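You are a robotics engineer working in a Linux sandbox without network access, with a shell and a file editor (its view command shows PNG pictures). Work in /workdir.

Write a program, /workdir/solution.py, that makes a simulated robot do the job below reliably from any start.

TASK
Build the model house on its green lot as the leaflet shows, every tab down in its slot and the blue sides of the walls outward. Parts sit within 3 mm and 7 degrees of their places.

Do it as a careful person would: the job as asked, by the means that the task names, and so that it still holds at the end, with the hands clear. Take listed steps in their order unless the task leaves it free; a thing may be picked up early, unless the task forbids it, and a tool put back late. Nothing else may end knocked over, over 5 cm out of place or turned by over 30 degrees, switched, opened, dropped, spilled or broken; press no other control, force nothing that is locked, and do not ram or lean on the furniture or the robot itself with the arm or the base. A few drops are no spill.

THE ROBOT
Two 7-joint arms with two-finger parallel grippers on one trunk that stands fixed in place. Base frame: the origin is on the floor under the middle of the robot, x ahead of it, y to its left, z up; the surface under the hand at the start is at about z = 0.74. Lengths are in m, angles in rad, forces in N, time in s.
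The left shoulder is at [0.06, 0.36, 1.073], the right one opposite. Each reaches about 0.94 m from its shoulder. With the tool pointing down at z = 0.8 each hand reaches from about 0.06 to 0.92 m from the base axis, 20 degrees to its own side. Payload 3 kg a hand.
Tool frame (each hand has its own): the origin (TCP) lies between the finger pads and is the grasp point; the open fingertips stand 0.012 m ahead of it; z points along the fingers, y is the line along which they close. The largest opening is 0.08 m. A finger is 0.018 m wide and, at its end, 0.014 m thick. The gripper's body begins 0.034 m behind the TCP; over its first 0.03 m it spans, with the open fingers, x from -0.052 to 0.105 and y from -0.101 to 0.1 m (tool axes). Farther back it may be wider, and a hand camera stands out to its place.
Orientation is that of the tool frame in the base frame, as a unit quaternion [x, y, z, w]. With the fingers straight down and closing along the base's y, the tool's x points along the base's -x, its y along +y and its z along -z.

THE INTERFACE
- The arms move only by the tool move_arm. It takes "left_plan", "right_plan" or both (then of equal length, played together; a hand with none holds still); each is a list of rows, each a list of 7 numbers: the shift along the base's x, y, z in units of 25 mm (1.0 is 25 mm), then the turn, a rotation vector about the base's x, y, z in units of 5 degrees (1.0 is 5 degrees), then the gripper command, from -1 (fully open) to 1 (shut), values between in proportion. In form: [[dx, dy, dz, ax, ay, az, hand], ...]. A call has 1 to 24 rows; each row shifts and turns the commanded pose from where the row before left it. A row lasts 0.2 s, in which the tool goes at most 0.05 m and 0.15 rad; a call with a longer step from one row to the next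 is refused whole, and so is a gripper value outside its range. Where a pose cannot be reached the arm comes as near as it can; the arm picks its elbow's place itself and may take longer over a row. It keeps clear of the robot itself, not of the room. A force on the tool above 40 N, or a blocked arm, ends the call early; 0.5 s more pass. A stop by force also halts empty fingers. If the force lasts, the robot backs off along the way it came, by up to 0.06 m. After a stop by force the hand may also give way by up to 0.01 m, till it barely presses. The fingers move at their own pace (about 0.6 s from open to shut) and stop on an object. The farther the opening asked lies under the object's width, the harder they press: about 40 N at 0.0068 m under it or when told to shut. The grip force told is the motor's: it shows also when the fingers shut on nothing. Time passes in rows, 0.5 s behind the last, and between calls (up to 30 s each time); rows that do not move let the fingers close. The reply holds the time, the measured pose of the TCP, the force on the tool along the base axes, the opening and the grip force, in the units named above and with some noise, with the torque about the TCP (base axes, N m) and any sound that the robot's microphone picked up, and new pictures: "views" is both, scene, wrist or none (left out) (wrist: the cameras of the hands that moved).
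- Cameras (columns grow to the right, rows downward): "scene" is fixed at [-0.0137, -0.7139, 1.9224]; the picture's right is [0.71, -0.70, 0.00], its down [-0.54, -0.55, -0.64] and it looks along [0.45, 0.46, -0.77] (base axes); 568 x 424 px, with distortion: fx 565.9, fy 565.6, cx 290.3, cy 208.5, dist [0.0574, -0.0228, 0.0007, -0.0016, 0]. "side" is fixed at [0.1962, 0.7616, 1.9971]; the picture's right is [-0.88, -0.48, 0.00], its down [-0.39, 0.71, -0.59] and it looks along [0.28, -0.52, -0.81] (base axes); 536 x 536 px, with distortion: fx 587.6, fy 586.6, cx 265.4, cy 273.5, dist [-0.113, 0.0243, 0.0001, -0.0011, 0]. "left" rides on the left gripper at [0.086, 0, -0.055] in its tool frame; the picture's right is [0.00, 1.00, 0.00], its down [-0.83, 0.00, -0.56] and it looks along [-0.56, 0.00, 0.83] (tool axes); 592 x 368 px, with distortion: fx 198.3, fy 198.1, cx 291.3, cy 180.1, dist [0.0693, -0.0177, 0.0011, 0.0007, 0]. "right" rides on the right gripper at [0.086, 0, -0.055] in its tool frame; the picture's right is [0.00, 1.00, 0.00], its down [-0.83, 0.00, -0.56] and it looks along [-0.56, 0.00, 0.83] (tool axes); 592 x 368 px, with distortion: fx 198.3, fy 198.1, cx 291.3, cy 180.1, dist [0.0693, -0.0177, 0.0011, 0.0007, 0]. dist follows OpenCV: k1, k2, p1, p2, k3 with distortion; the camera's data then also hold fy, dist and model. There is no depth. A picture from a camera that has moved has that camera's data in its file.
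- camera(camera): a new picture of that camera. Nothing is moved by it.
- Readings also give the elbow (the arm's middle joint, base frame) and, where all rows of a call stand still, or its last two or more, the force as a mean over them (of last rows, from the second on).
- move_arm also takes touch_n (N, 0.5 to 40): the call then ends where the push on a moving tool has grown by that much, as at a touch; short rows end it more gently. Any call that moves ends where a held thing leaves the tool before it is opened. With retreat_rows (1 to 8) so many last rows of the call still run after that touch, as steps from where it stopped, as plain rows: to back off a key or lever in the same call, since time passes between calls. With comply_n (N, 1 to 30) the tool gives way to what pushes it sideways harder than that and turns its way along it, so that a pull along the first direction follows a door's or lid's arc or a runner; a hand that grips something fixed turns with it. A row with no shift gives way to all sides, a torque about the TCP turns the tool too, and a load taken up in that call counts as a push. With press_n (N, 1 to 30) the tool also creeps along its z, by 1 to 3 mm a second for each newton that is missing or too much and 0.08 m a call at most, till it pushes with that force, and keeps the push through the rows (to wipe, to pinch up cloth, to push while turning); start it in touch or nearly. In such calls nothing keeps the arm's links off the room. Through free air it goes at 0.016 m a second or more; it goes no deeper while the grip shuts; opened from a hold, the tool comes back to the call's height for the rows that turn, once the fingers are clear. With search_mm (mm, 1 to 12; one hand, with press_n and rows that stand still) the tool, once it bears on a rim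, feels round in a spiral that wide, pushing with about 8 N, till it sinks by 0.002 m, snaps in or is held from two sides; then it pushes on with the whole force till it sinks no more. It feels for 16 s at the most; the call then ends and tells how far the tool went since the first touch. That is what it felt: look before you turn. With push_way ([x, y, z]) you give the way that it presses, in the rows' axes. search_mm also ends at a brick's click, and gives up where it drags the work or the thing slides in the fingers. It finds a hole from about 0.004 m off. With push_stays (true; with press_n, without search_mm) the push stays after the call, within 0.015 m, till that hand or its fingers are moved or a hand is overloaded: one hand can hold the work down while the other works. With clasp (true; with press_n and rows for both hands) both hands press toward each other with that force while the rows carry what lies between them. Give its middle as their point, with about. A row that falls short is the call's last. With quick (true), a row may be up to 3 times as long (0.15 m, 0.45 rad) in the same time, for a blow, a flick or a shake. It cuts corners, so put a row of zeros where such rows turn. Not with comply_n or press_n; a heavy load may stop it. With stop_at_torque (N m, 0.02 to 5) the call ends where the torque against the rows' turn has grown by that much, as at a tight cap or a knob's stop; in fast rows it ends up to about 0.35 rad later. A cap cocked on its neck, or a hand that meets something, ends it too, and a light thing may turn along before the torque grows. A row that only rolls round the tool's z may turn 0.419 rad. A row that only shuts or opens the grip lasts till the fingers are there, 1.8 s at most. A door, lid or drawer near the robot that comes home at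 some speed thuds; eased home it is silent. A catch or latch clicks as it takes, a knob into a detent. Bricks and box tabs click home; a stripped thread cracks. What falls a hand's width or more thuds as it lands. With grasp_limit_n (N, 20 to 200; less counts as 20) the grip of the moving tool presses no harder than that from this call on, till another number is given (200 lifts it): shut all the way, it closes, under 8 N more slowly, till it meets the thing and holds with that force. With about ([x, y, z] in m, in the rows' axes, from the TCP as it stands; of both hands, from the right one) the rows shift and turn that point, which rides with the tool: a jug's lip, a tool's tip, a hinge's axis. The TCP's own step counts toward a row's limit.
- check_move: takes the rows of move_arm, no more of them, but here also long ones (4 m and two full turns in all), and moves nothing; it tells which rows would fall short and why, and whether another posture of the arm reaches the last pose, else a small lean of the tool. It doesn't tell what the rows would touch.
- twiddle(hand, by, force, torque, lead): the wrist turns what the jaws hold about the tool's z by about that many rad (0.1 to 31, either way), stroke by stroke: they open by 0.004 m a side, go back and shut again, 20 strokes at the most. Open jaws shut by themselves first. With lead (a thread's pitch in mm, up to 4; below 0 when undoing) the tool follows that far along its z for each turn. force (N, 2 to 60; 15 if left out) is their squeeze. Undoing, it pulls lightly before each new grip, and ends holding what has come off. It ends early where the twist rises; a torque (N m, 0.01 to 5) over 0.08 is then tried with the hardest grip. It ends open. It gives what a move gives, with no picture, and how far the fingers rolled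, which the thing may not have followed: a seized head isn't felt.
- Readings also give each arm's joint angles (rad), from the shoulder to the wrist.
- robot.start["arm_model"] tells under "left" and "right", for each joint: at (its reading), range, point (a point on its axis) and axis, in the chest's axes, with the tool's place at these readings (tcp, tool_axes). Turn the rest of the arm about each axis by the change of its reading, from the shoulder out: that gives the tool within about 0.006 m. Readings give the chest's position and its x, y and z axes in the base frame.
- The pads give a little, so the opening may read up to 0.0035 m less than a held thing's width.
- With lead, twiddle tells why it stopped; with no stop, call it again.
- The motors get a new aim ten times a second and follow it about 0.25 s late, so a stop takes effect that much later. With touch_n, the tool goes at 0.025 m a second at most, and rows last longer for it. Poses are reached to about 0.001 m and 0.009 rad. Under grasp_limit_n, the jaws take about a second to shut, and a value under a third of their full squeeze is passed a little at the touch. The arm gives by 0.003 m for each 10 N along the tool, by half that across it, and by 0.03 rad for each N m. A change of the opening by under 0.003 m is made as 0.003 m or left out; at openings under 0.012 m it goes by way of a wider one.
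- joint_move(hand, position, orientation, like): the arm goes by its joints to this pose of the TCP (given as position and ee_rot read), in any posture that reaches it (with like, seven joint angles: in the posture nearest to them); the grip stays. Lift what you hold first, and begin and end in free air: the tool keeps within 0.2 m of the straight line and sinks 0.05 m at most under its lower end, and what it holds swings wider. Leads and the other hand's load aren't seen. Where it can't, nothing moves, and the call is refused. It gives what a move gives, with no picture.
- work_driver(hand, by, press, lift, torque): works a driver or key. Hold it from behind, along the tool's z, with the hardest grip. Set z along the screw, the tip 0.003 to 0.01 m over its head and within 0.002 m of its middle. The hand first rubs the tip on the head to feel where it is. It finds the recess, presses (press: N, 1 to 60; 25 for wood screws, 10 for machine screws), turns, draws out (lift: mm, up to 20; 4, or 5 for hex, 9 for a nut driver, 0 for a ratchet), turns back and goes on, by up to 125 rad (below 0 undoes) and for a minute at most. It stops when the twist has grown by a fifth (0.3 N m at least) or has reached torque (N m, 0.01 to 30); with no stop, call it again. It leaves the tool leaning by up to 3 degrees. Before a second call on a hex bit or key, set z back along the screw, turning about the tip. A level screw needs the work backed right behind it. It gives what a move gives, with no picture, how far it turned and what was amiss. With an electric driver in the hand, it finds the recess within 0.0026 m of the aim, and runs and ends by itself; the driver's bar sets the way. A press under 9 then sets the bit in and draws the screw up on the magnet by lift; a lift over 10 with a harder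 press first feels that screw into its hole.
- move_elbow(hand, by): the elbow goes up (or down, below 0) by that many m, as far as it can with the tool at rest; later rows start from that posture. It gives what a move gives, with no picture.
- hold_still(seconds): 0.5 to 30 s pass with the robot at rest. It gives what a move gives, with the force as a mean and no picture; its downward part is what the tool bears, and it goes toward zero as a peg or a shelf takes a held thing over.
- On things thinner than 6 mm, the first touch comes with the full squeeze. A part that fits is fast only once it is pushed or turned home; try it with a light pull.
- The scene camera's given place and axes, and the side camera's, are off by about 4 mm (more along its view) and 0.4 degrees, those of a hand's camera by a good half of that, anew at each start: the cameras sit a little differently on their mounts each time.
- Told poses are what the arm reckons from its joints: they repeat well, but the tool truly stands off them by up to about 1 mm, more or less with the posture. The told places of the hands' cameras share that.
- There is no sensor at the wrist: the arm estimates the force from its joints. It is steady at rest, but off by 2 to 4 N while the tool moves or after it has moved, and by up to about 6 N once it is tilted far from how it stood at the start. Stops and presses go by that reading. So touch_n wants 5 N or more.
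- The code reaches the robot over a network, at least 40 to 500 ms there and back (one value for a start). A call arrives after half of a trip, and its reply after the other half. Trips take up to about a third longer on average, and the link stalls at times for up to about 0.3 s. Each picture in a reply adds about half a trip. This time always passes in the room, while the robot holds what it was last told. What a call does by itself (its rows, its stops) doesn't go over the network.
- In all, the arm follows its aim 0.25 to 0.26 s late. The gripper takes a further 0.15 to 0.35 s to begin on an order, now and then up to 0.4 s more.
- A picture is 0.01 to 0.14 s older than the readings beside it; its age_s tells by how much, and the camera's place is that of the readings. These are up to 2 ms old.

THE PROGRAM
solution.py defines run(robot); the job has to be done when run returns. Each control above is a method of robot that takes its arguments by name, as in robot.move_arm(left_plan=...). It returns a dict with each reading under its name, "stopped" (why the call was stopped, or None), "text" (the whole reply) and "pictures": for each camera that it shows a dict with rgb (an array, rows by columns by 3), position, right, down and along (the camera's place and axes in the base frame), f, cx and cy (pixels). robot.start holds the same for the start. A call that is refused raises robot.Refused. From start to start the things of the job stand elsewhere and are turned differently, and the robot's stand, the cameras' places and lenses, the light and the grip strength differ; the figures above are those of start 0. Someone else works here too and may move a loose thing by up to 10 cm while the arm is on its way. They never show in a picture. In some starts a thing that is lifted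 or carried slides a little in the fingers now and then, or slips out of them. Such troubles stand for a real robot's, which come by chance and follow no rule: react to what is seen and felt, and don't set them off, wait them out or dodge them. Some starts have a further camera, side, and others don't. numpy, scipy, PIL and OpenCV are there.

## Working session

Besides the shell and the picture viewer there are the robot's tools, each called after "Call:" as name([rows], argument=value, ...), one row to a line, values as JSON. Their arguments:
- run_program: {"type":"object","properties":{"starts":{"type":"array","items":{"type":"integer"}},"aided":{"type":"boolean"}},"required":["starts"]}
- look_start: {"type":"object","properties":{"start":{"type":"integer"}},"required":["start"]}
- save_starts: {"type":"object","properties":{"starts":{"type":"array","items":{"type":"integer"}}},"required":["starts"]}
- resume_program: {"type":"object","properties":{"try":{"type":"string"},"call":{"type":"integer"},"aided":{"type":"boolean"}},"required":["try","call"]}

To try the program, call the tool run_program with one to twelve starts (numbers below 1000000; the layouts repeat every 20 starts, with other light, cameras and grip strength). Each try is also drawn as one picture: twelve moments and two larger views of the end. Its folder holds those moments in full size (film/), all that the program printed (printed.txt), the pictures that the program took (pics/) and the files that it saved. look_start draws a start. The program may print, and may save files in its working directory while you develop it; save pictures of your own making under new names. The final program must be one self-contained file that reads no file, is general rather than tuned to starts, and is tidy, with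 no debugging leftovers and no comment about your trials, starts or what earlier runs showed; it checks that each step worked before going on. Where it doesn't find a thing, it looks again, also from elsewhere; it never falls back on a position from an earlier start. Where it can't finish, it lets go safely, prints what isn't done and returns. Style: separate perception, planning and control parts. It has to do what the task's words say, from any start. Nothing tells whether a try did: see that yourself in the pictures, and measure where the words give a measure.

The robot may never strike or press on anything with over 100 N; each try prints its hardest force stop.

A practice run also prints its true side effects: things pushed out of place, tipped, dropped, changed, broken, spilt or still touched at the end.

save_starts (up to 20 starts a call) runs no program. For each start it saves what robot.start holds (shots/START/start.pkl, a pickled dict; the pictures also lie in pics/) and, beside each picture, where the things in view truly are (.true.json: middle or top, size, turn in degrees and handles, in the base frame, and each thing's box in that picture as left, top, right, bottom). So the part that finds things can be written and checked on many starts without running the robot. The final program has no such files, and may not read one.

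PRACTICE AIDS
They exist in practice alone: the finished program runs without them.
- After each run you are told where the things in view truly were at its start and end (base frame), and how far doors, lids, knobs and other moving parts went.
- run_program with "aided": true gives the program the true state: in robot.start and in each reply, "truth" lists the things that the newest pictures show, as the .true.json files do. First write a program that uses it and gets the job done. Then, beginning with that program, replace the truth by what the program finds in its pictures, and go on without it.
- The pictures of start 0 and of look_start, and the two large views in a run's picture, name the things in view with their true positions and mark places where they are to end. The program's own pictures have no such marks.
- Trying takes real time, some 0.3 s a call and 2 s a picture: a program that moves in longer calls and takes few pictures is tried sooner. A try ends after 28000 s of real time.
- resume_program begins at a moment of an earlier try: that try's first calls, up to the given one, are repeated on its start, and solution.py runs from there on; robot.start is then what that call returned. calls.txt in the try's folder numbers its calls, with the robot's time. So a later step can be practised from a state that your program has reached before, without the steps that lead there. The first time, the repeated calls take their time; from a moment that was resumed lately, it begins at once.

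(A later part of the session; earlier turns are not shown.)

```bash
cd /workdir; sed -n 260,502p src/f_job.py
```

```text
        watchers = self.insert(self.rig.holder(part), place)
        if not self.check(part, [self.scout.picture(hand) for hand in watchers]):
            raise Setback('the %s is not seen to be seated' % part.kind.name)

    def check(self, part, views):
        """Whether the part is seated; one that has only started into its slot is pressed home first."""
        for force in (12, 24, None):
            believed = part.pose
            if not self.world.fit_in_slot(part, nearest_twin(part.kind, self.seat(part), believed), views).good:
                part.pose = believed
                return False
            if self.is_seated(part, 1.0 if force else 1.5):
                part.pose = nearest_twin(part.kind, self.seat(part), part.pose)
                return True
            if force and self.is_started(part) and self.press(part, force):
                views = self.scout.look_round(part, 0.2, count=2)
        return False

    def press(self, part, force):
        """Push a part down with the fingertips. Returns whether there was room to do so."""
        plan = plan_press(self.world, self.arms, part)
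        if plan:
            hand, rise = self.rig.hand_of(plan.arm), max(misfit(part, self.seat(part)).rise, 0)
            self.scout.go_alone(hand, backed(plan.tool, 0.02), 1 * MM)
            hand.feel((backed(plan.tool, 4 * MM), GUARDED), (backed(plan.tool, -rise - 9 * MM), CREEP), touch=force)
            hand.follow([[backed(plan.tool, BACK_OFF)]], CAREFUL)
            part.pose = nearest_twin(part.kind, self.seat(part), part.pose)
        return bool(plan)

    def fetch(self, part):
        """Pick a part up, after clearing away whatever lies on it or bars the way to it."""
        world = self.world
        for burden in burdens(world, part):
            if burden not in self.placed and self.set_aside(burden):
                self.scout.locate(part)
        transfer = self.transfer(part, self.destination(part))
        pick = transfer.pick()
        if not pick and (staging := staging_ground(transfer)):
            pick = self.transfer(part, staging).pick()
        if not pick:
            self.make_room(transfer)
            raise Setback('there was no room to take the ' + part.kind.name)
        self.pick_up(part, pick)

    def make_room(self, transfer):
        """Take away a loose part that lies close beside the wanted one, or else push that one into the open."""
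        part = transfer.part
        gaps = {other: gap(part.kind.body, part.pose, other.kind.body, other.pose, 0.12)
                for other in self.world.known(part, *self.placed) if other in self.world.parts}
        nearest = min(gaps, key=gaps.get, default=None)
        slotted = any(part in self.world.riders(base, 10 * MM) for base in self.world.bases)
        shove = not slotted and transfer.shove()
        if shove:
            self.shove(part, shove)
        elif nearest and gaps[nearest] < 0.12:
            self.set_aside(nearest)

    def shove(self, part, plan):
        hand = self.rig.hand_of(plan.arm)
        self.scout.go_alone(hand, backed(plan.tool, BACK_OFF), 1 * MM)
        if not self.world.confirm(part, self.scout.picture(hand)):
            raise Setback('the %s is not seen where it was' % part.kind.name)
        if not hand.feel((backed(plan.tool, 5 * MM), GUARDED), (plan.tool, CREEP)):
            hand.feel((shift(plan.stroke) @ plan.tool, GUARDED))
            part.pose = shift((hand.tool - plan.tool)[:2, 3], 0) @ part.pose
        hand.follow([[backed(hand.tool, BACK_OFF)]], CAREFUL)

    def set_aside(self, part):
        """Get a loose part out of the way. Returns whether that could be done."""
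        self.scout.locate(part)
        transfer = self.transfer(part, free_ground(self.world, part, 60))
        pick = transfer.pick()
        if pick:
            self.pick_up(part, pick)
            self.put_down(part)
        elif shove := transfer.shove():
            self.shove(part, shove)
        else:
            return False
        self.scout.locate(part)
        return True

    def pick_up(self, part, pick):
        hand = self.rig.hand_of(pick.arm)
        self.scout.go_alone(hand, backed(part.pose @ pick.grasp, BACK_OFF), pick.opening)
        if not self.world.confirm(part, self.scout.picture(hand)):
            self.failed_grasps[part].append(pick.grasp)
            raise Setback('the %s is not seen where it was' % part.kind.name)
        self.close_in(hand, part, pick)
        taken_at = hand.tool
        if hand.feel((shift(0, 0, 14 * MM) @ taken_at, GUARDED), touch=2 * TOUCH):
            hand.feel((taken_at, CREEP))
            hand.let_go(pick.opening)
            self.failed_grasps[part].append(pick.grasp)
            raise Setback('the %s does not come free' % part.kind.name)

    def close_in(self, hand, part, plan):
        tool = part.pose @ plan.grasp
        self.failed_grasps[part].append(plan.grasp)
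        touched = hand.feel((backed(tool, 0.03), CAREFUL), (backed(tool, 6 * MM), GUARDED)) or hand.feel((tool, CREEP))
        if touched and distance_between(hand.tool, tool) > 2.5 * MM:
            hand.follow([[backed(tool, BACK_OFF)]], CAREFUL)
            raise Setback('the fingers met something on their way to the ' + part.kind.name)
        hand.take(part, plan.grasp, plan.width)
        self.failed_grasps[part].pop()

    def arrange(self, part, destination):
        """How the held part gets to a destination, after the handovers that it needs; None if it cannot."""
        transfer = self.transfer(part, destination)
        for relays in ((False, True), (False,), ()):
            hand = self.rig.holder(part)
            hold = hand.arm, hand.grasp, hand.part_width
            place = transfer.place(*hold)
            passing = not place and cheapest((transfer.handover(*hold, relay) for relay in relays), 1)
            if not passing:
                return place
            self.hand_over(hand, passing)

    def hand_over(self, giver, passing):
        taker, part = self.rig.other(giver), giver.part
        self.scout.go_alone(giver, passing.giver_tool)
        self.scout.travel(taker, backed(part.pose @ passing.grasp, BACK_OFF), passing.opening, close=True)
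        expected = part.pose
        self.world.fit_in_hand(part, giver.tool, [self.scout.picture(hand) for hand in (taker, giver)])
        giver.grasp = inverse(part.pose) @ giver.tool
        moved = difference(part.pose @ passing.grasp, expected @ passing.grasp)
        if np.linalg.norm(moved[:3]) > 5 * MM or np.linalg.norm(moved[3:]) > 6 * DEG:
            raise Setback('the %s has shifted in the fingers' % part.kind.name)
        self.close_in(taker, part, passing)
        giver.let_go(passing.release)
        self.scout.park(giver)

    def put_down(self, part, destination=None):
        """Lay the held part on the table, if it can be at the given destination."""
        place = destination and self.arrange(part, destination) or self.arrange(part, free_ground(self.world, part, 400))
        if not place:
            raise Setback('there is nowhere to put the %s down' % part.kind.name)
        hand = self.rig.holder(part)
        tool = place.seat @ hand.grasp
        self.scout.go_alone(hand, shift(0, 0, 0.025) @ tool)
        hand.feel((shift(0, 0, 8 * MM) @ tool, GUARDED), (shift(0, 0, -0.5 * MM) @ tool, CREEP))
        hand.let_go(place.opening)

    def insert(self, hand, place):
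        """Put the held part into its slot and let go. Returns the hands whose cameras see it."""
        part, failed_sights = hand.part, self.failed_sights[hand.part]
        approach = Approach(self.world, part, place.seat, self.destination(part).side)
        self.scout.go_alone(hand, approach.hover @ hand.grasp)
        seated = approach.at(0) @ hand.grasp
        points = np.vstack([landmarks(part.kind, at)[::2] for at in (part.pose, approach.at(0))])
        watchers = [hand, *self.scout.post_observer(hand, points, [seated, backed(seated, BACK_OFF)], failed_sights)]
        for attempt in range(3):
            if not self.line_up(watchers, approach, place):
                break
            self.lower(hand, approach, groping=attempt > 0)
            felt_home, seen = approach.offset[2] < 1.5 * MM, self.sight(watchers)[0].good
            if (seen or felt_home and attempt > 0) and self.is_started(part, (6.3 if felt_home else 4.8) * MM):
                hand.let_go(place.opening)
                return watchers
            hand.feel((shift(0, 0, approach.height - approach.offset[2]) @ hand.tool, GUARDED), touch=3 * TOUCH)
        failed_sights.append(unit(points.mean(0) - (watchers[-1].tool @ CAMERA_ON_TOOL)[:3, 3]))
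        if len(failed_sights) % 2 == 0:
            self.failed_grasps[part].append(hand.grasp)
            self.put_down(part)
        raise Setback('the %s does not go in as it is held' % part.kind.name)

    def line_up(self, watchers, approach, place):
        """Bring the held part over its slot as the cameras see them both. Returns whether they make it out."""
        hand, part = watchers[0], approach.part
        for _ in range(3):
            fit, lot_seen = self.sight(watchers)
            if not fit.good and not fit.plausible:
                return False
            if not lot_seen:
                raise Lost(self.world.lot)
            hover = approach.at(approach.height, 1) @ hand.grasp
            if not hand.is_at(hover, 15 * MM, 10 * DEG) or not self.transfer(part, self.destination(part)).placing(
                    hand.arm, place.index, hand.grasp, hand.part_width, LEEWAY):
                raise Setback('the %s or the lot has shifted' % part.kind.name)
            if hand.is_at(hover, 4 * MM, 2 * DEG):
                break
            hand.feel((hover, GUARDED))
        return True

    def lower(self, hand, approach, groping):
        """Gently down to the slot and, if the part goes in, firmly home."""
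        entry = approach.part.kind.entry

        def tool(rise, aside=0):
            return approach.at(rise, aside) @ hand.grasp

        stops = [tool(approach.height, 1), tool(entry + 6 * MM, 1), tool(entry + 6 * MM)]
        touched = hand.feel(*[(stop, GUARDED) for stop in stops], (tool(entry + 2 * MM), CREEP))
        if touched and approach.offset[2] > entry + 3 * MM:
            return
        home = tool(-0.5 * MM if approach.leaning else -OVERSHOOT)
        hand.feel((home, CREEP), touch=2 * TOUCH)
        if approach.offset[2] > TAB_DEPTH - 1.5 * MM and groping:
            hand.grope(-approach.seat[:3, 2], 10, 3 * MM)
        elif 1.2 * MM < approach.offset[2] < TAB_DEPTH - 1.5 * MM and not approach.leaning:
            hand.feel((home, CREEP), touch=3.5 * TOUCH)
        hand.ease()

    def sight(self, watchers):
        """Measure how the part is held and where the lot is. Returns the part's fit, and whether the lot is seen."""
        hand, part, world, lot = watchers[0], watchers[0].part, self.world, self.world.lot
        views = [self.scout.picture(watcher) for watcher in watchers]
        world.review(views, part)
        fit, believed = world.fit_in_hand(part, hand.tool, views), part.pose
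        joint_fit, lot_fit = world.fit_with_lot(part, held_freedom(part.kind, hand.tool), views)
        if not lot_fit.good and world.find(lot, views, (lot.middle, 0.15), margin=1.5)[0]:
            part.pose = believed
            joint_fit, lot_fit = world.fit_with_lot(part, held_freedom(part.kind, hand.tool), views)
        if not (fit.good and joint_fit.good):
            part.pose = believed
        hand.grasp = inverse(part.pose) @ hand.tool
        return fit, lot_fit.good or lot_fit.plausible

    def withdraw(self):
        """Lay down whatever is still held, and take both hands away."""
        self.free_hands()
        hands = sorted(self.rig.hands, key=lambda hand: -hand.tool[2, 3])
        if not all([self.scout.park(hand) for hand in hands]) and not all([self.scout.park(hand) for hand in hands]):
            raise Setback('the hands have no clear way back')

    def release(self):
        """The last resort: lower what is held straight down onto whatever is there, and let go."""
        for hand in self.rig.hands:
            if hand.part:
                drop = lowest(hand.part.kind, hand.part.pose) - self.world.table.height
                hand.feel((shift(0, 0, -drop) @ hand.tool, GUARDED))
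                hand.let_go(min(hand.width + 12 * MM, WIDEST))


def run(robot):
    builder = Builder(robot)
    for stage in (builder.build, lambda: builder.persist(builder.withdraw), builder.release):
        try:
            stage()
        except (Impasse, Setback) as reason:
            print('stopped:', reason)
    missing = [part.kind.name for part in builder.steps if part not in builder.placed or part in builder.flawed]
    print('not done: ' + ', '.join(missing) if missing else 'the house is built')
```

```bash
cd /workdir; sed -n 276,290p src/d_planning.py; cat src/e_control.py; cat dev/see.py dev/route.py dev/ed.py dev/lg.sh dev/build.sh
```

```text
        self.grasps = grasps_of(part.kind).unlike(failed_grasps)
        for name in ('seat_costs', 'openings', 'can_pick', 'can_place', 'offers'):
            setattr(self, name, lru_cache(None)(getattr(self, name)))

    def rough_costs(self, arm, at, grasps):
        """What speaks against each grasp with the part at this pose, by the quick tests alone."""
        tools = at @ grasps.poses
        costs = np.where(tools[:, 2, 2] < -0.4, 3.4 * (1 + tools[:, 2, 2]), np.inf)
        live = np.flatnonzero(np.isfinite(costs))
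        costs[live] += arm.strain(tools[live])
        live = np.flatnonzero(np.isfinite(costs))
        points = grasps.probes(tools[live], live)
        costs[live[(points[..., 2] < self.relief.at(points) - 0.5 * MM).any(1)]] = np.inf
        return costs



# =============================================================================================
# Control
# =============================================================================================

# Strides and swings per row of 0.2 s.
TRAVEL, CARRY, CAREFUL, GUARDED, CREEP = (0.045, 0.14), (0.022, 0.1), (0.008, 0.05), (0.0025, 0.02), (0.001, 0.01)
TOUCH = 7.0
ROWS_PER_CALL = 24


class Dropped(Setback):
    def __init__(self, part):
        super().__init__('the %s slipped out of the fingers' % part.kind.name)
        self.part = part


class Lost(Setback):
    def __init__(self, thing):
        super().__init__('the %s is not seen where it was' % thing.kind.name)
        self.thing = thing


def paced(start, legs):
    """One pose per row along legs of (poses, pace); the tool comes to rest at the end of each."""
    rows = []
    for poses, (stride, swing) in legs:
        path = [rows[-1] if rows else start, *poses]
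        spans = [max(distance_between(a, b) / stride, angle_between(a, b) / swing, 1e-9) for a, b in zip(path, path[1:])]
        marks = np.r_[0, np.cumsum(spans)]
        for mark in np.linspace(0, marks[-1], int(np.ceil(marks[-1])) + 1)[1:]:
            k = min(np.searchsorted(marks, mark), len(spans))
            rows.append(nudge(path[k - 1], difference(path[k], path[k - 1]) * (mark - marks[k - 1]) / spans[k - 1]))
        rows.append(path[-1])
    return rows


class Hand:
    """One arm and its gripper: moves them, and keeps track of what they hold."""

    def __init__(self, rig, name):
        self.rig, self.name, self.arm, self.eye = rig, name, Arm(name, rig.robot.start), Eye()
        self.opening = WIDEST
        self.aim = self.part = self.grasp = self.part_width = self.held_width = None

    def read(self, what):
        return np.array(self.rig.reading['%s_%s' % (self.name, what)])

    @property
    def tool(self):
        return pose(Rotation.from_quat(self.read('ee_rot')).as_matrix(), self.read('position'))

    @property
    def origin(self):
        """The pose from which the next rows count: the last aim, and a share of the error made in reaching it."""
        if self.aim is None or not self.is_at(self.aim, 6 * MM, 3 * DEG):
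            return self.tool
        return nudge(self.aim, 0.4 * difference(self.tool, self.aim))

    @property
    def width(self):
        return float(self.read('gripper_width'))

    @property
    def shape(self):
        return self.arm.shape(self.tool, self.width, self.read('joint angles'))

    @property
    def slouch(self):
        """How far the elbow has strayed from the top of its circle."""
        return np.linalg.norm(self.read('elbow') - self.arm.links(self.tool[:3, 3], self.tool[:3, 2]).elbow)

    def is_at(self, goal, distance, angle):
        return distance_between(self.tool, goal) < distance and angle_between(self.tool, goal) < angle

    def rows(self, poses):
        """The rows that lead from the first of these poses through the others."""
        steps = [difference(b, a) / np.repeat([25 * MM, 5 * DEG], 3) for a, b in zip(poses, poses[1:])]
        return [[*step.tolist(), 1 - float(self.opening) / 0.04] for step in steps]

    def track_load(self):
        """Carry the held part's pose along, and notice when it is gone."""
        if self.part:
            self.part.pose = self.tool @ inverse(self.grasp)
            slipped = '(%s hand): the held thing left' % self.name in (self.rig.reading['stopped'] or '')
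            if slipped or self.width < 0.45 * self.held_width:
                part, self.part = self.part, None
                raise Dropped(part)

    def follow(self, legs, pace):
        """Go through free air, and check that the hand got there."""
        if not legs:
            return
        goal = legs[-1][-1]
        stopped = self.rig.play({self: paced(self.origin, [(leg, pace) for leg in legs])})
        if not stopped and not self.is_at(goal, 3 * MM, 2 * DEG) and self.is_at(goal, 12 * MM, 5 * DEG):
            self.aim = None
            stopped = self.rig.play({self: paced(self.tool, [([goal], CAREFUL)])})
        if stopped or not self.is_at(goal, 5 * MM, 3 * DEG):
            self.arm.balked = [*self.arm.balked[-5:], goal]
            raise Setback('the %s hand did not get where it was sent' % self.name)

    def feel(self, *stages, touch=TOUCH):
        """Go to each (pose, pace) in turn, stopping at a touch. Returns whether something was touched."""
        return bool(self.rig.play({self: paced(self.origin, [([goal], pace) for goal, pace in stages])}, touch_n=touch))

    def ease(self):
        """Stop pushing against whatever holds the tool back."""
        if self.aim is not None and not self.is_at(self.aim, 1.2 * MM, 2 * DEG):
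            self.rig.play({self: [self.tool] * 2})

    def grope(self, way, force, breadth):
        """Push along a way while feeling round for the hole."""
        self.rig.play({self: [self.origin] * 2}, press_n=force, search_mm=breadth / MM, push_way=way.tolist())
        self.aim = None

    def raise_elbow(self):
        if self.slouch > 0.07:
            self.rig.call('move_elbow', hand=self.name, by=0.2)

    def unwind(self):
        """Take up the plain posture again, if the joints have wandered from it; the hand must be in free air."""
        tool = self.tool
        plain = self.arm.plain_posture(tool)
        if self.slouch > 0.07 or abs(self.read('joint angles')[0] - plain[0]) > 0.9:
            self.rig.call('joint_move', hand=self.name, position=tool[:3, 3].tolist(),
                          orientation=Rotation.from_matrix(tool[:3, :3]).as_quat().tolist(), like=plain.tolist())

    def set_opening(self, opening):
        if abs(opening - self.opening) > 2 * MM:
            self.opening = opening
            self.rig.play({self: [self.origin]})

    def take(self, part, grasp, width):
        """Close on a part, and check by the opening that it is between the fingers."""
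        self.set_opening(0)
        if not max(width - 5 * MM, 1 * MM) < self.width < width + 4 * MM:
            raise Setback('the fingers did not close on the ' + part.kind.name)
        self.part, self.grasp, self.part_width, self.held_width = part, grasp, width, self.width

    def let_go(self, opening):
        """Open, and draw back along the fingers."""
        self.part = None
        self.set_opening(opening)
        self.rig.play({self: paced(self.origin, [([backed(self.tool, 12 * MM)], (0.005, 0.05)),
                                                 ([backed(self.tool, BACK_OFF)], CARRY)])})


class Rig:
    """The robot: its two hands and its latest readings."""

    def __init__(self, robot):
        self.robot, self.reading = robot, robot.start
        self.hands = [Hand(self, name) for name in ('left', 'right')]

    def other(self, hand):
        return self.hands[hand is self.hands[0]]

    def holder(self, part):
        return next((hand for hand in self.hands if hand.part is part), None)

    def hand_of(self, arm):
        return next(hand for hand in self.hands if hand.arm is arm)

    def call(self, control, **arguments):
        try:
            self.reading = getattr(self.robot, control)(**arguments)
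        except self.robot.Refused as refusal:
            raise Setback(refusal) from None
        for hand in self.hands:
            hand.track_load()

    def play(self, paths, **guards):
        """Play one pose per row for each hand given. Returns why the robot stopped early, or None."""
        count = max(map(len, paths.values()))
        paths = {hand: [hand.origin, *path, *path[-1:] * (count - len(path))] for hand, path in paths.items()}
        for hand in paths:
            hand.aim = None
        for first in range(0, count, ROWS_PER_CALL):
            pieces = {hand: path[first:first + ROWS_PER_CALL + 1] for hand, path in paths.items()}
            if not all(hand.is_at(piece[0], 12 * MM, 5 * DEG) for hand, piece in pieces.items()):
                return 'fell short'
            self.call('move_arm', **{hand.name + '_plan': hand.rows(piece) for hand, piece in pieces.items()}, **guards)
            if self.reading['stopped']:
                return self.reading['stopped']
        for hand, path in paths.items():
            hand.aim = path[-1]
        return None

    def move_both(self, goals):
        """Both empty hands at once, on straight lines high above the table."""
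        if self.play({hand: paced(hand.origin, [(hand.arm.sweep(hand.tool, goal), TRAVEL)])
                      for hand, goal in zip(self.hands, goals)}):
            raise Setback('the hands were stopped on their way')

    def picture(self, hand, world):
        picture = self.robot.camera(camera=hand.name)['pictures'][hand.name]
        robot_parts = fingers(hand.tool, hand.width) + self.other(hand).shape
        return View(hand.eye, picture, robot_parts, world.known(), world.table)
"""see.py RUN scale w h name call[,call..]: state after each call, last two views with overlay, centred on the named (or held) part. Caches states."""
from replay import *
import functools
def states(run,calls):
    f=f'/tmp/{run}.states'; S=pickle.load(open(f,'rb')) if os.path.exists(f) else None
    if S is None:
        m=module(run); S={}; shots=[]
        class F(Fake):
            def __getattr__(s,name):
                g=Fake.__getattr__(s,name)
                def call(**k):
                    b=m._S.builder; W=b.world
                    S[s.n]=dict(poses=[t.pose for t in [W.stand,*W.bases,*W.parts]],table=dict(vars(W.table)),hands=[(h.name,h.eye.mount,h.eye.table_colour,h.part and W.parts.index(h.part),h.grasp,h.part_width,h.tool,h.width) for h in b.rig.hands],placed=len(b.placed))
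                    return g(**k)
                return call
        try: m.run(F(run,10**9),open(os.devnull,'w'))
        except Stop: pass
        pickle.dump(S,open(f,'wb'))
    return S
from data import *
def scene(run,n,pics=None):
    """world as believed after call n (just before n+1), with the views of the given calls"""
    S=states(run,0)[n]; w=World(); vars(w.table).update(S['table'])
    for t,p in zip([w.stand,*w.bases,*w.parts],S['poses']): t.pose=p
    eyes={}; w.held=None; w.S=S
    for name,mount,col,part,grasp,pw,tool,width in S['hands']:
        e=eyes[name]=Eye(); e.mount,e.table_colour=mount,col
        if part is not None: w.held,w.tool,w.hand,w.grasp,w.width=w.parts[part],tool,name,grasp,pw
    V=[]; rd=None
    for i,(name,k,r) in enumerate(records(run)):
        if i==0: w.arms=[Arm(h,r) for h in('left','right')]; A=dict(zip(('left','right'),w.arms))
        if name!='camera': rd=r
        elif i in (pics or (n-1,n)):
            h=k['camera']; o='left' if h=='right' else 'right'; w.truth=r.get('truth')
            V.append(View(eyes[h],r['pictures'][h],fingers(tool_of(rd,h),rd[h+'_gripper_width'])+A[o].shape(tool_of(rd,o),rd[o+'_gripper_width'],np.array(rd[o+'_joint angles'])),w.known(),w.table))
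        if i>=n: break
    return w,V
if __name__=='__main__':
    run,sc,W,H,name=sys.argv[1:6]; ims=[]
    for n in sys.argv[6:]:
        pics=list(map(int,n.split(','))); w,V=scene(run,pics[-1],pics if len(pics)>1 else None); p=w.held if name=='held' else w.parts[int(name)]
        ims+=[overlay(v,w.known(w.stand),float(sc),(p.middle,(int(W),int(H)))) for v in V]
    sheet(ims,min(4,len(ims)))
from data import *
st=pickle.load(open('/workdir/shots/0/start.pkl','rb')); K={k.name:k for k in vars(sol).values() if isinstance(k,Kind)}
def get(f):
    name,start,goal,o,no,load,things,berths,floor=pickle.load(open(f,'rb')); sc=Obstacles([Thing(K[n],p) for n,p in things]); sc.berths,sc.floor=berths,floor
    return Arm(name,st),start,goal,o,no,load and Thing(K[load[0]],load[1]),sc
if __name__=='__main__':
  for f in sys.argv[1:]:
    arm,start,goal,o,no,load,sc=a=get(f); import time; t0=time.time(); r=Router(arm,load,sc,start,goal,(o,no)).plan(); print(r and [len(x) for x in r],round(time.time()-t0,1)); print(f,bool(r),start[:3,3],start[:3,2],goal[:3,3],goal[:3,2],o,no,load)
    def worst(T,w):
        c=[(gap(x.kind.body,x.pose,t.kind.body,t.pose,.05),x.kind.name,t.kind.name) for x in arm.shape(T,w)+([Thing(load.kind,T@load.pose)] if load else []) for t in sc.things]; d,x,t=min(c)
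        return '%.0f:%s/%s:%.1f'%(d*1e3,x[:3],t[:3],arm.strain(T))
    if not r:
      for end,w in((start,o),(goal,no)):
        for back in(0,.05,.1): print(back,[worst(shift(0,0,h)@backed(end,back),w) for h in(0,.05,.1,.15,.2)])
      print([worst(T,max(o,no)) for T in arm.sweep(start,goal)[::2]])
def sub(f,a,b,n=1):
    f='/workdir/src/'+{'a':'a_geometry','b':'b_kit','c':'c_perception','d':'d_planning','e':'e_control','f':'f_job','h':'../dev/hooks'}[f]+'.py'
    s=open(f).read(); assert s.count(a)==n,(f,a[:60],s.count(a)); open(f,'w').write(s.replace(a,b))
def span(f,a,z,b):
    """replace from the start of a up to (not including) z"""
    f='/workdir/src/'+{'a':'a_geometry','b':'b_kit','c':'c_perception','d':'d_planning','e':'e_control','f':'f_job','h':'../dev/hooks'}[f]+'.py'
    s=open(f).read(); assert s.count(a)==1,(f,a,s.count(a)); i=s.index(a); j=s.index(z,i+1) if z else len(s); open(f,'w').write(s[:i]+b+s[j:])
#!/bin/bash
# lg.sh RUN part until : compact log of one step
awk -v a="$2" -v b="$3" '$0~("install " a){p=1} p&&$0~b{exit} p' /workdir/runs/$1/log.txt | sed 's/ slack .*//; s/^ *\([0-9]*\) *[0-9]* *[0-9]*/\1/; s/ lot c[0-9.]* e[0-9.]* n[0-9]* ok dlot \[[^]]*\] \[[^]]*\]//' | grep -v "feel.* - left\|raise_elbow\|recover \|  locate \|  lower " | cut -c1-150
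#!/bin/bash
cd /workdir; cat src/[a-z]_*.py > dev/sol.py
[ "$1" = "final" ] && cp dev/sol.py solution.py
[ "$1" = "dev" ] && cat dev/sol.py dev/hooks.py > solution.py
exit 0
```

```bash
cd /workdir; cat src/b_kit.py
```

```text
# =============================================================================================
# The kit: shapes, colours, grips and places
# =============================================================================================

(ANYTHING, TABLE, WHITE, BLUE, GLASS, RED, WOOD, FLOOR, LAWN, SOIL, SLOT, SLATE, PINK, LEAF, BARK,
 PAPER, BRICK) = range(17)

HALF_TURN = [np.eye(4), turn(EZ, np.pi)]
ANY_TURN = [turn(EZ, k * 15 * DEG) for k in range(24)]
TAB_DEPTH = 8 * MM


class Polygon:
    """A flat convex patch of paint; its points run anticlockwise round its normal."""

    def __init__(self, points, normal, paint):
        spokes = points - points.mean(0)
        order = np.argsort(np.arctan2(spokes @ np.cross(normal, spokes[0]), spokes @ spokes[0]))
        self.points, self.normal, self.paint = points[order], np.asarray(normal, float), paint

    def covers(self, points):
        inward = np.cross(self.normal, np.roll(self.points, -1, 0) - self.points)
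        inside = (points @ inward.T >= (inward * self.points).sum(1)).all(1)
        return inside & (np.abs((points - self.points[0]) @ self.normal) < 1e-6)


def decal(paint, normal, corners):
    return Polygon(np.unique(np.array(corners, float), axis=0) * MM, normal, paint)


def marking(paint, x, y, length, width):
    return decal(paint, EZ, box((x - length / 2, x + length / 2), (y - width / 2, y + width / 2), 0))


def hole(x, y):
    return decal(SLOT, EZ, np.array(lathe([(4.1, 0)], 12)) + (x, y, 0))


class Kind:
    """One kind of thing, in its own frame: the origin is on the plane it sits on, tabs point down.

    twins:  the turns after which it looks and fits the same
    grips:  (point, closing axis, width) in millimetres
    berths: (kind's name, pose) of the slots it offers to other things
    entry:  the height over its seat from which its neighbours and its slot guide it
    leans:  poses short of its seat in which it may be let go, where the hand has no room otherwise
    """

    def __init__(self, name, solids, decals=(), twins=(np.eye(4),), grips=(), berths=(), entry=TAB_DEPTH,
                 leans=(), spacing=5 * MM):
        self.name, self.twins, self.grips, self.berths = name, np.array(twins), grips, berths
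        self.entry, self.leans, self.is_round = entry, leans, len(twins) > 2
        self.body = Body(solids, spacing)
        self.faces = [Polygon(s.points[ring], s.planes[k, :3], s.paints[k])
                      for s in solids for k, ring in enumerate(s.faces)]
        self.decals = list(decals)

    @cached_property
    def outline(self):
        """Samples along every visible edge: point, direction, both faces' normals, paint, length."""
        rows = []
        spacing = np.clip(self.body.radius / 25, 2 * MM, 6 * MM)

        def add(a, b, normal, beyond, paint, rounded):
            for point in along_line(a, b, spacing):
                length = np.linalg.norm(b - a) / max(1, round(np.linalg.norm(b - a) / spacing))
                rows.append(np.r_[point, unit(b - a), normal, beyond, paint, length, rounded])

        for solid in self.body.solids:
            for k, ring in enumerate(solid.faces):
                for a, b in zip(ring, np.roll(ring, -1)):
                    other = sum(solid.sides[min(a, b), max(a, b)]) - k
                    add(solid.points[a], solid.points[b], solid.planes[k, :3], solid.planes[other, :3],
                        solid.paints[k], solid.rounded)
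        rows = np.array(rows)
        past_edge = rows[:, :3] + 0.3 * MM * np.cross(rows[:, 3:6], rows[:, 6:9]) - 0.05 * MM * rows[:, 6:9]
        past_other = rows[:, :3] - 0.3 * MM * np.cross(rows[:, 3:6], rows[:, 9:12]) - 0.05 * MM * rows[:, 9:12]
        exposed = (self.body.distance(past_edge) > 0) & ((self.body.distance(past_other) > 0) | (rows[:, 14] > 0))
        rows = list(rows[exposed])
        for patch in self.decals:
            for a, b in zip(patch.points, np.roll(patch.points, -1, 0)):
                add(a, b, patch.normal, -patch.normal, patch.paint, False)
        rows = np.array(rows)
        return SimpleNamespace(point=rows[:, :3], tangent=rows[:, 3:6], normal=rows[:, 6:9], beyond=rows[:, 9:12],
                               paint=rows[:, 12].astype(int), length=rows[:, 13], rounded=rows[:, 14] > 0)

    @cached_property
    def skin(self):
        """Samples spread evenly over the surface, in random order, and from where each is seen."""
        count, rng = 1500, np.random.default_rng(0)
        fans = [(face, k) for face in self.faces for k in range(1, len(face.points) - 1)]
        triangles = np.array([face.points[[0, k, k + 1]] for face, k in fans])
        areas = np.cumsum(np.linalg.norm(np.cross(*np.moveaxis(triangles[:, 1:] - triangles[:, :1], 1, 0)), axis=1)) / 2
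        steps = rng.permutation(count) + 0.5
        chosen = np.searchsorted(areas, steps / count * areas[-1])
        reach, side = np.sqrt(steps * 0.7548777 % 1), steps * 0.5698403 % 1
        weights = np.c_[1 - reach, reach * side, reach * (1 - side)]
        points = np.einsum('nk,nkd->nd', weights, triangles[chosen])
        normals = np.array([face.normal for face, _ in fans])[chosen]
        paints = np.array([face.paint for face, _ in fans])[chosen]
        for patch in self.decals:
            paints[patch.covers(points)] = patch.paint
        bare = self.body.distance(points + 0.1 * MM * normals) > 0
        points, normals = points[bare], normals[bare]
        seen = np.array([(normals @ way < 0.05) | ~self.body.hides(points + 0.3 * MM * normals, 10 * way)
                         for way in SIGHT_LINES])
        return SimpleNamespace(point=points.astype(np.float32), normal=normals.astype(np.float32),
                               paint=paints[bare], seen=seen, area=areas[-1] * bare.mean())

    @cached_property
    def rests(self):
        """Orientations in which it can lie on a level surface, upright first."""
        hull = Solid(self.body.corners / MM)
        weight = self.skin.point.mean(0)
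        downs = [-EZ]
        for plane, ring in zip(hull.planes, hull.faces):
            foot = weight - (weight @ plane[:3] + plane[3]) * plane[:3]
            face = Polygon(hull.points[ring], plane[:3], None)
            alike = self.twins[:, :3, :3] @ plane[:3] @ np.array(downs).T
            if face.covers(foot[None])[0] and alike.max() < np.cos(9 * DEG):
                downs.append(plane[:3])
        return [bring(down, -EZ) for down in downs]


class Thing:
    """A thing of some kind; its pose is None while its whereabouts are not known."""

    def __init__(self, kind, at=None):
        self.kind, self.pose = kind, at

    @property
    def middle(self):
        return apply(self.pose, self.kind.body.middle)


SIGHT_LINES = sphere_points(80)


def nearest_twin(kind, seat, at):
    """Of the poses that are as good as this seat, the one nearest to a given pose."""
    if kind.is_round:
        return pose(bring(at[:3, 2], seat[:3, 2])[:3, :3] @ at[:3, :3], seat[:3, 3])
    return min(seat @ kind.twins, key=lambda twin: angle_between(twin, at))


def misfit(part, seat):
    """How far a part is from its seat: aside, above it at its highest, and turned."""
    seat = nearest_twin(part.kind, seat, part.pose)
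    offsets = apply(part.pose, part.kind.body.corners) - apply(seat, part.kind.body.corners)
    return SimpleNamespace(aside=np.linalg.norm((part.pose - seat)[:2, 3]), rise=(part.pose - seat)[2, 3],
                           worst=np.linalg.norm(offsets, axis=1).max(), turned=angle_between(part.pose, seat))


def place(x, y, yaw=0, z=0):
    return flat_pose(x * MM, y * MM, z * MM, yaw * DEG)


def tab(x, length, width):
    spans = [((x - length / 2 + inset, x + length / 2 - inset), width / 2 - inset, z)
             for inset, z in ((0, (-6.8, 0)), (1, (-8, -8)))]
    return Solid(box(*spans[0]) + box(*spans[1]), WOOD)


def siding(normal):
    return BLUE if normal[1] < -0.9 else WHITE


def window(x, width, z=(22, 44)):
    return decal(GLASS, -EY, box((x - width / 2, x + width / 2), (-3, -3), z))


def doorway(x):
    return [decal(WOOD, side * EY, box((x - 8, x + 8), (3 * side, 3 * side), (0, 38))) for side in (-1, 1)]


def wall_grips(xs, half_length, height, tabs, thickness=6):
    """Across the faces near every rim, and from the top edge to the bottom edge."""
    ends = [(side * (half_length - 7), height / 2) for side in (-1, 1)]
    faces = [((x, 0, z), EY, thickness) for x, z in [(x, z) for x in xs for z in (height - 6, 5)] + ends]
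    bottoms = [-8 if any(abs(x - middle) < length / 2 + 7 for middle, length in tabs) else 0 for x in xs]
    return faces + [((x, 0, (height + low) / 2), EZ, height - low) for x, low in zip(xs, bottoms)]


def round_grips(levels):
    return [((0, 0, z), spin[:3, 0], width) for z, width in levels for spin in ANY_TURN[:12]]


def tree(name, crown, paint, levels):
    stem = [Solid(lathe(profile, 12), paint, rounded=True) for profile, paint in (
        ([(2.5, -8), (4, -6), (4, 0)], WOOD), ([(8, 0), (8, 1), (4, 6)], BARK), ([(4, 6), (4, crown[0][1] + 1)], BARK))]
    return Kind(name, stem + [Solid(lathe(crown), paint, rounded=True)], twins=ANY_TURN,
                grips=round_grips(levels))


def outer_wall(name, tabs, decals):
    return Kind(name, [Solid(box(83.5, 3, (0, 55)), siding)] + [tab(x, length, 6) for x, length in tabs],
                decals, grips=wall_grips((0, -15, 15, -35, 35, -55, 55, -72, 72), 83.5, 55, tabs))


def roof_solids():
    def plate(x, near, far):
        return Solid([(a, y, 82 - 0.49 * abs(y) + up) for a in x for y in (near, far) for up in (0, 3.5)], SLATE)

    plates = [plate(x, side * near, side * 67) for side in (-1, 1) for x, near in (((-100, 90), 0), ((90, 100), 13))]
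    ribs = [Solid([(x + side, y, z) for side in (-1.5, 1.5) for y, z in ((-30, 67.5), (30, 67.5), (0, 82.2))], WOOD)
            for x in (-81, 81)]
    return plates + ribs + [Solid(box(45, 7, (82, 98)), SLATE)]


HALL = Kind(
    'hall wall',
    [Solid(box(83.4, 3, (0, 25.5)), WHITE), tab(0, 100, 6)]
    + [Solid(box(x, 3, (25.5, 52)), WHITE) for x in ((-83.4, -35.6), 28.4, (35.6, 83.4))],
    doorway(0), HALF_TURN, wall_grips((0, -15, 15, -55, 55, -72, 72), 83.4, 52, [(0, 100)]))
CROSS = Kind(
    'cross wall',
    [Solid(box(48.4, 3, (26, 52)), WHITE), tab(-27, 22, 6), tab(27, 22, 6)]
    + [Solid(box(x, 3, (0, 26)), WHITE) for x in ((-48.4, -3.6), (3.6, 48.4))],
    doorway(-27) + doorway(27), HALF_TURN, wall_grips((-19, 19, -28, 28, -38, 38), 48.4, 52, [(-27, 22), (27, 22)]),
    entry=26.5 * MM)
WINDOW_WALL = outer_wall('window wall', [(0, 120)], [window(x, 22) for x in (-55.5, 0, 55.5)])
DOOR_WALL = outer_wall('door wall', [(-45, 50), (45, 50)],
                       [window(-68.5, 14), window(35.5, 56, (16, 44)),
                        decal(RED, -EY, box((-43, -27), (-3, -3), (0, 39)))])
GABLE = Kind(
    'gable', [Solid(slab([(-55, 0), (55, 0), (55, 55), (0, 82), (-55, 55)], 3), siding), tab(0, 80, 6)],
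    [window(-33, 18), window(33, 18)],
    grips=[((x, 0, z), EY, 6) for x in (0, -14, 14, -30, 30, -46, 46) for z in (75 - 0.49 * abs(x), 5)]
    + [((x, 0, 28), EY, 6) for x in (-48, 48)] + [((x, 0, 31), EZ, 62) for x in (-50, 50)])
FENCE = Kind(
    'fence',
    [Solid(box(50, 2.5, z), WHITE) for z in ((0, 4), (14, 18))] + [tab(0, 80, 5)]
    + [Solid(box((x - 1.7, x + 1.7), 2.5, (4, 24)), WHITE) for x in np.linspace(-48.3, 48.3, 15)],
    twins=HALF_TURN, grips=wall_grips((0, -14, 14, -28, 28, -41, 41), 50, 24, [(0, 80)], 5),
    leans=[turn(EX, lean * DEG) @ shift(0, 0, 3.5 * MM) for lean in (7, 10)])
CHIMNEY = Kind(
    'chimney', [Solid(box(9, 12, (0, 104)), BRICK), tab(0, 12, 18)], twins=HALF_TURN,
    grips=[((0, 0, z), axis, width) for z in (96, 84, 68, 50, 30, 12) for axis, width in ((EX, 18), (EY, 24))])
PORCH = Kind(
    'porch',
    [Solid(box(20, 11, (0, 4)), WHITE), Solid(box(21, 11, (39, 45)), WHITE), tab(0, 28, 12)]
    + [Solid(box(x, 10, (4, 39)), WHITE) for x in ((-19, -15), (15, 19))],
    twins=HALF_TURN,
    grips=[((0, y, 41), EX, 42) for y in (0, -5, 5)] + [((0, 0, 21), EX, 38), ((0, 0, 3), EX, 40), ((0, 0, 18.5), EZ, 53)]
    + [((x, 0, z), EY, 22) for x in (0, -13, 13) for z in (41, 3)])
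SIGN = Kind(
    'sign',
    [Solid(box(17, 7, (0, 3)), BARK), tab(0, 28, 8), Solid(box((-14.5, -9), 2.5, (3, 48.7)), WHITE),
     Solid(box((-9, 22.2), 2.5, (39, 44)), WHITE), Solid(box((-6, 22.2), 1.5, (18.4, 39)), RED)],
    grips=[((3.85, 0, z), EX, 37) for z in (38, 28)] + [((x, 0, 39), EY, 5) for x in (-4, 12)]
    + [((-12, 0, 24), EY, 5), ((0, 0, 1), EX, 34), ((0, 0, 1), EY, 14), ((4, 0, 18), EZ, 52)])
CHERRY = tree('cherry tree', [(9.2, 18), (16.5, 22.4), (21, 32.3), (21, 42.4), (15.8, 53.9), (5, 60.2)], PINK,
              [(38, 42)])
CYPRESS = tree('cypress', [(8.3, 12), (13.1, 22), (13.1, 50), (9.5, 70), (1.8, 88)], LEAF,
               [(44, 26), (36, 26), (26, 26), (54, 26), (62, 25)])
ROOF = Kind(
    'roof', roof_solids(),
    grips=[((x, 0, 93), EY, 14) for x in (0, -18, 18, -34, 34)]
    + [((x, side * y, 83.75 - 0.49 * y), unit([0, side * 0.49, 1]), 3.2)
       for x, y in ((0, 60), (-55, 60), (55, 60), (-92, 45), (92, 45)) for side in (-1, 1)]
    + [((x, 0, 72), EX, 3) for x in (-81, 81)], entry=29 * MM)

# The leaflet's steps in order: the part, its place on the lot, and the side (x, y in the lot's
# frame) from which it is brought in so that it does not graze its neighbours on the way down.
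LEAFLET_STEPS = [
    (HALL, place(-10, 30), (0, 0)),
    (CROSS, place(-42, 30, 90), (0, 0)),
    (CROSS, place(22, 30, 90), (0, 0)),
    (WINDOW_WALL, place(-10, 82, 180), (0, 1)),
    (DOOR_WALL, place(-10, -22), (0, -1)),
    (GABLE, place(-97, 30, -90), (-1, 0)),
    (GABLE, place(77, 30, 90), (1, 0)),
    (PORCH, place(-45, -38), (0, -1)),
    (CHIMNEY, place(90.5, 30), (1, 0)),
    (ROOF, place(-10, 30, z=1.5), (0, 0)),
    (CHERRY, place(120, -60), (0, 0)),
    (CYPRESS, place(-128, 70), (-1, 0)),
    (CYPRESS, place(-128, 22), (-1, 0)),
    (SIGN, place(-114, -72), (0, 0)),
    (FENCE, place(30, -90), (0, 0)),
]

LOT_HEIGHT = 21.4 * MM
LOT = Kind(
    'lot', [Solid(box(150, 105, (-8, 0)), LAWN), Solid(box(152, 107, (-21.4, -8)), SOIL)],
    [marking(FLOOR, -10, 30, 180, 110), marking(WHITE, -45, -76.75, 24, 56.5)]
    + [marking(SLOT, *slot) for slot in (
        (-10, 30, 100, 6), (-42, 57, 6, 22), (22, 57, 6, 22), (-42, 3, 6, 22), (22, 3, 6, 22), (-10, 82, 120, 6),
        (-55, -22, 50, 6), (35, -22, 50, 6), (-97, 30, 6, 80), (77, 30, 6, 80), (90.5, 30, 12, 18),
        (-45, -38, 28, 12), (-114, -72, 28, 8), (30, -90, 80, 5))]
    + [hole(-128, 70), hole(-128, 22), hole(120, -60)],
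    berths=[(kind.name, at) for kind, at, _ in LEAFLET_STEPS])

RACK_ORDER = [HALL, CROSS, CROSS, WINDOW_WALL, DOOR_WALL, GABLE, GABLE, FENCE]
RACK_SLOTS = [place(0, (k - 3.5) * 34) for k in range(len(RACK_ORDER))]
RACK = Kind('rack', [Solid(box(89, 138, (-16, 0)), WOOD)], twins=HALF_TURN,
            berths=[(kind.name, slot) for kind in dict.fromkeys(RACK_ORDER) for slot in RACK_SLOTS])
STRIP = Kind('strip', [Solid(box(150, 30, (-16, 0)), WOOD)],
             [marking(SLOT, -72, 0, 12, 28), marking(SLOT, 134, 11, 8, 28), hole(-16, 0), hole(32, 0), hole(86, 0)],
             berths=[('chimney', place(-125, 0)), ('porch', place(-72, 0, 90))]
             + [(name, place(x, 0)) for name in ('cherry tree', 'cypress') for x in (-16, 32, 86)])
STAND = Kind('leaflet', [Solid(slab([(-150, 0), (-150, 4), (0, 263), (150, 4), (150, 0)], 210), PAPER)],
             twins=HALF_TURN, spacing=15 * MM)
SHEET_FOOT = Kind('foot of the leaflet', [Solid(slab([(-150, 4), (-149, 4), (-105, 82), (-104, 82)], 210), PAPER)])

# The robot's own shape. The hand is in the tool frame; a finger's frame is on its pad; the wrist's
# z is the sixth joint's axis; a limb's z runs from its far joint back to its near one.
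PALM = Kind('hand', [Solid(corners, ANYTHING) for corners in (
    box(17, 101, (-100, -34)), box(17, 60, (-34, -34)) + box(32, 45, (-105, -85)), box((-52, -17), 16, (-80, -45)),
    box((76, 110), 15, (-84, -50)), slab([(30, -100), (30, -84), (80, -64), (80, -84)], 15),
    lathe([(46, -260), (46, -105)], 10), lathe([(88, -156), (88, -112)], 10))], spacing=8 * MM)
FINGER = Kind('finger', [Solid(corners, ANYTHING) for corners in (
    box(9, (0, 14), (-6, 12)), box(9, (0, 14), (-6, -6)) + box(10.5, (10, 26), (-22, -22)),
    box(10.5, (10, 26), (-34, -22)))], spacing=4 * MM)
WRIST = Kind('wrist', [Solid(lathe([(40, -110), (60, -55), (60, 55), (40, 110)], 10), ANYTHING)], spacing=20 * MM)
LIMB = Kind('limb', [Solid(lathe([(55, 0), (68, 120), (68, 400), (40, 450)], 10), ANYTHING)], spacing=20 * MM)

CAMERA_ON_TOOL = shift(0.086, 0, -0.055) @ turn(EY, -34.27 * DEG) @ turn(EZ, 90 * DEG)


def fingers(tool, opening):
    return [Thing(FINGER, tool @ side @ shift(0, opening / 2, 0)) for side in HALF_TURN]
```

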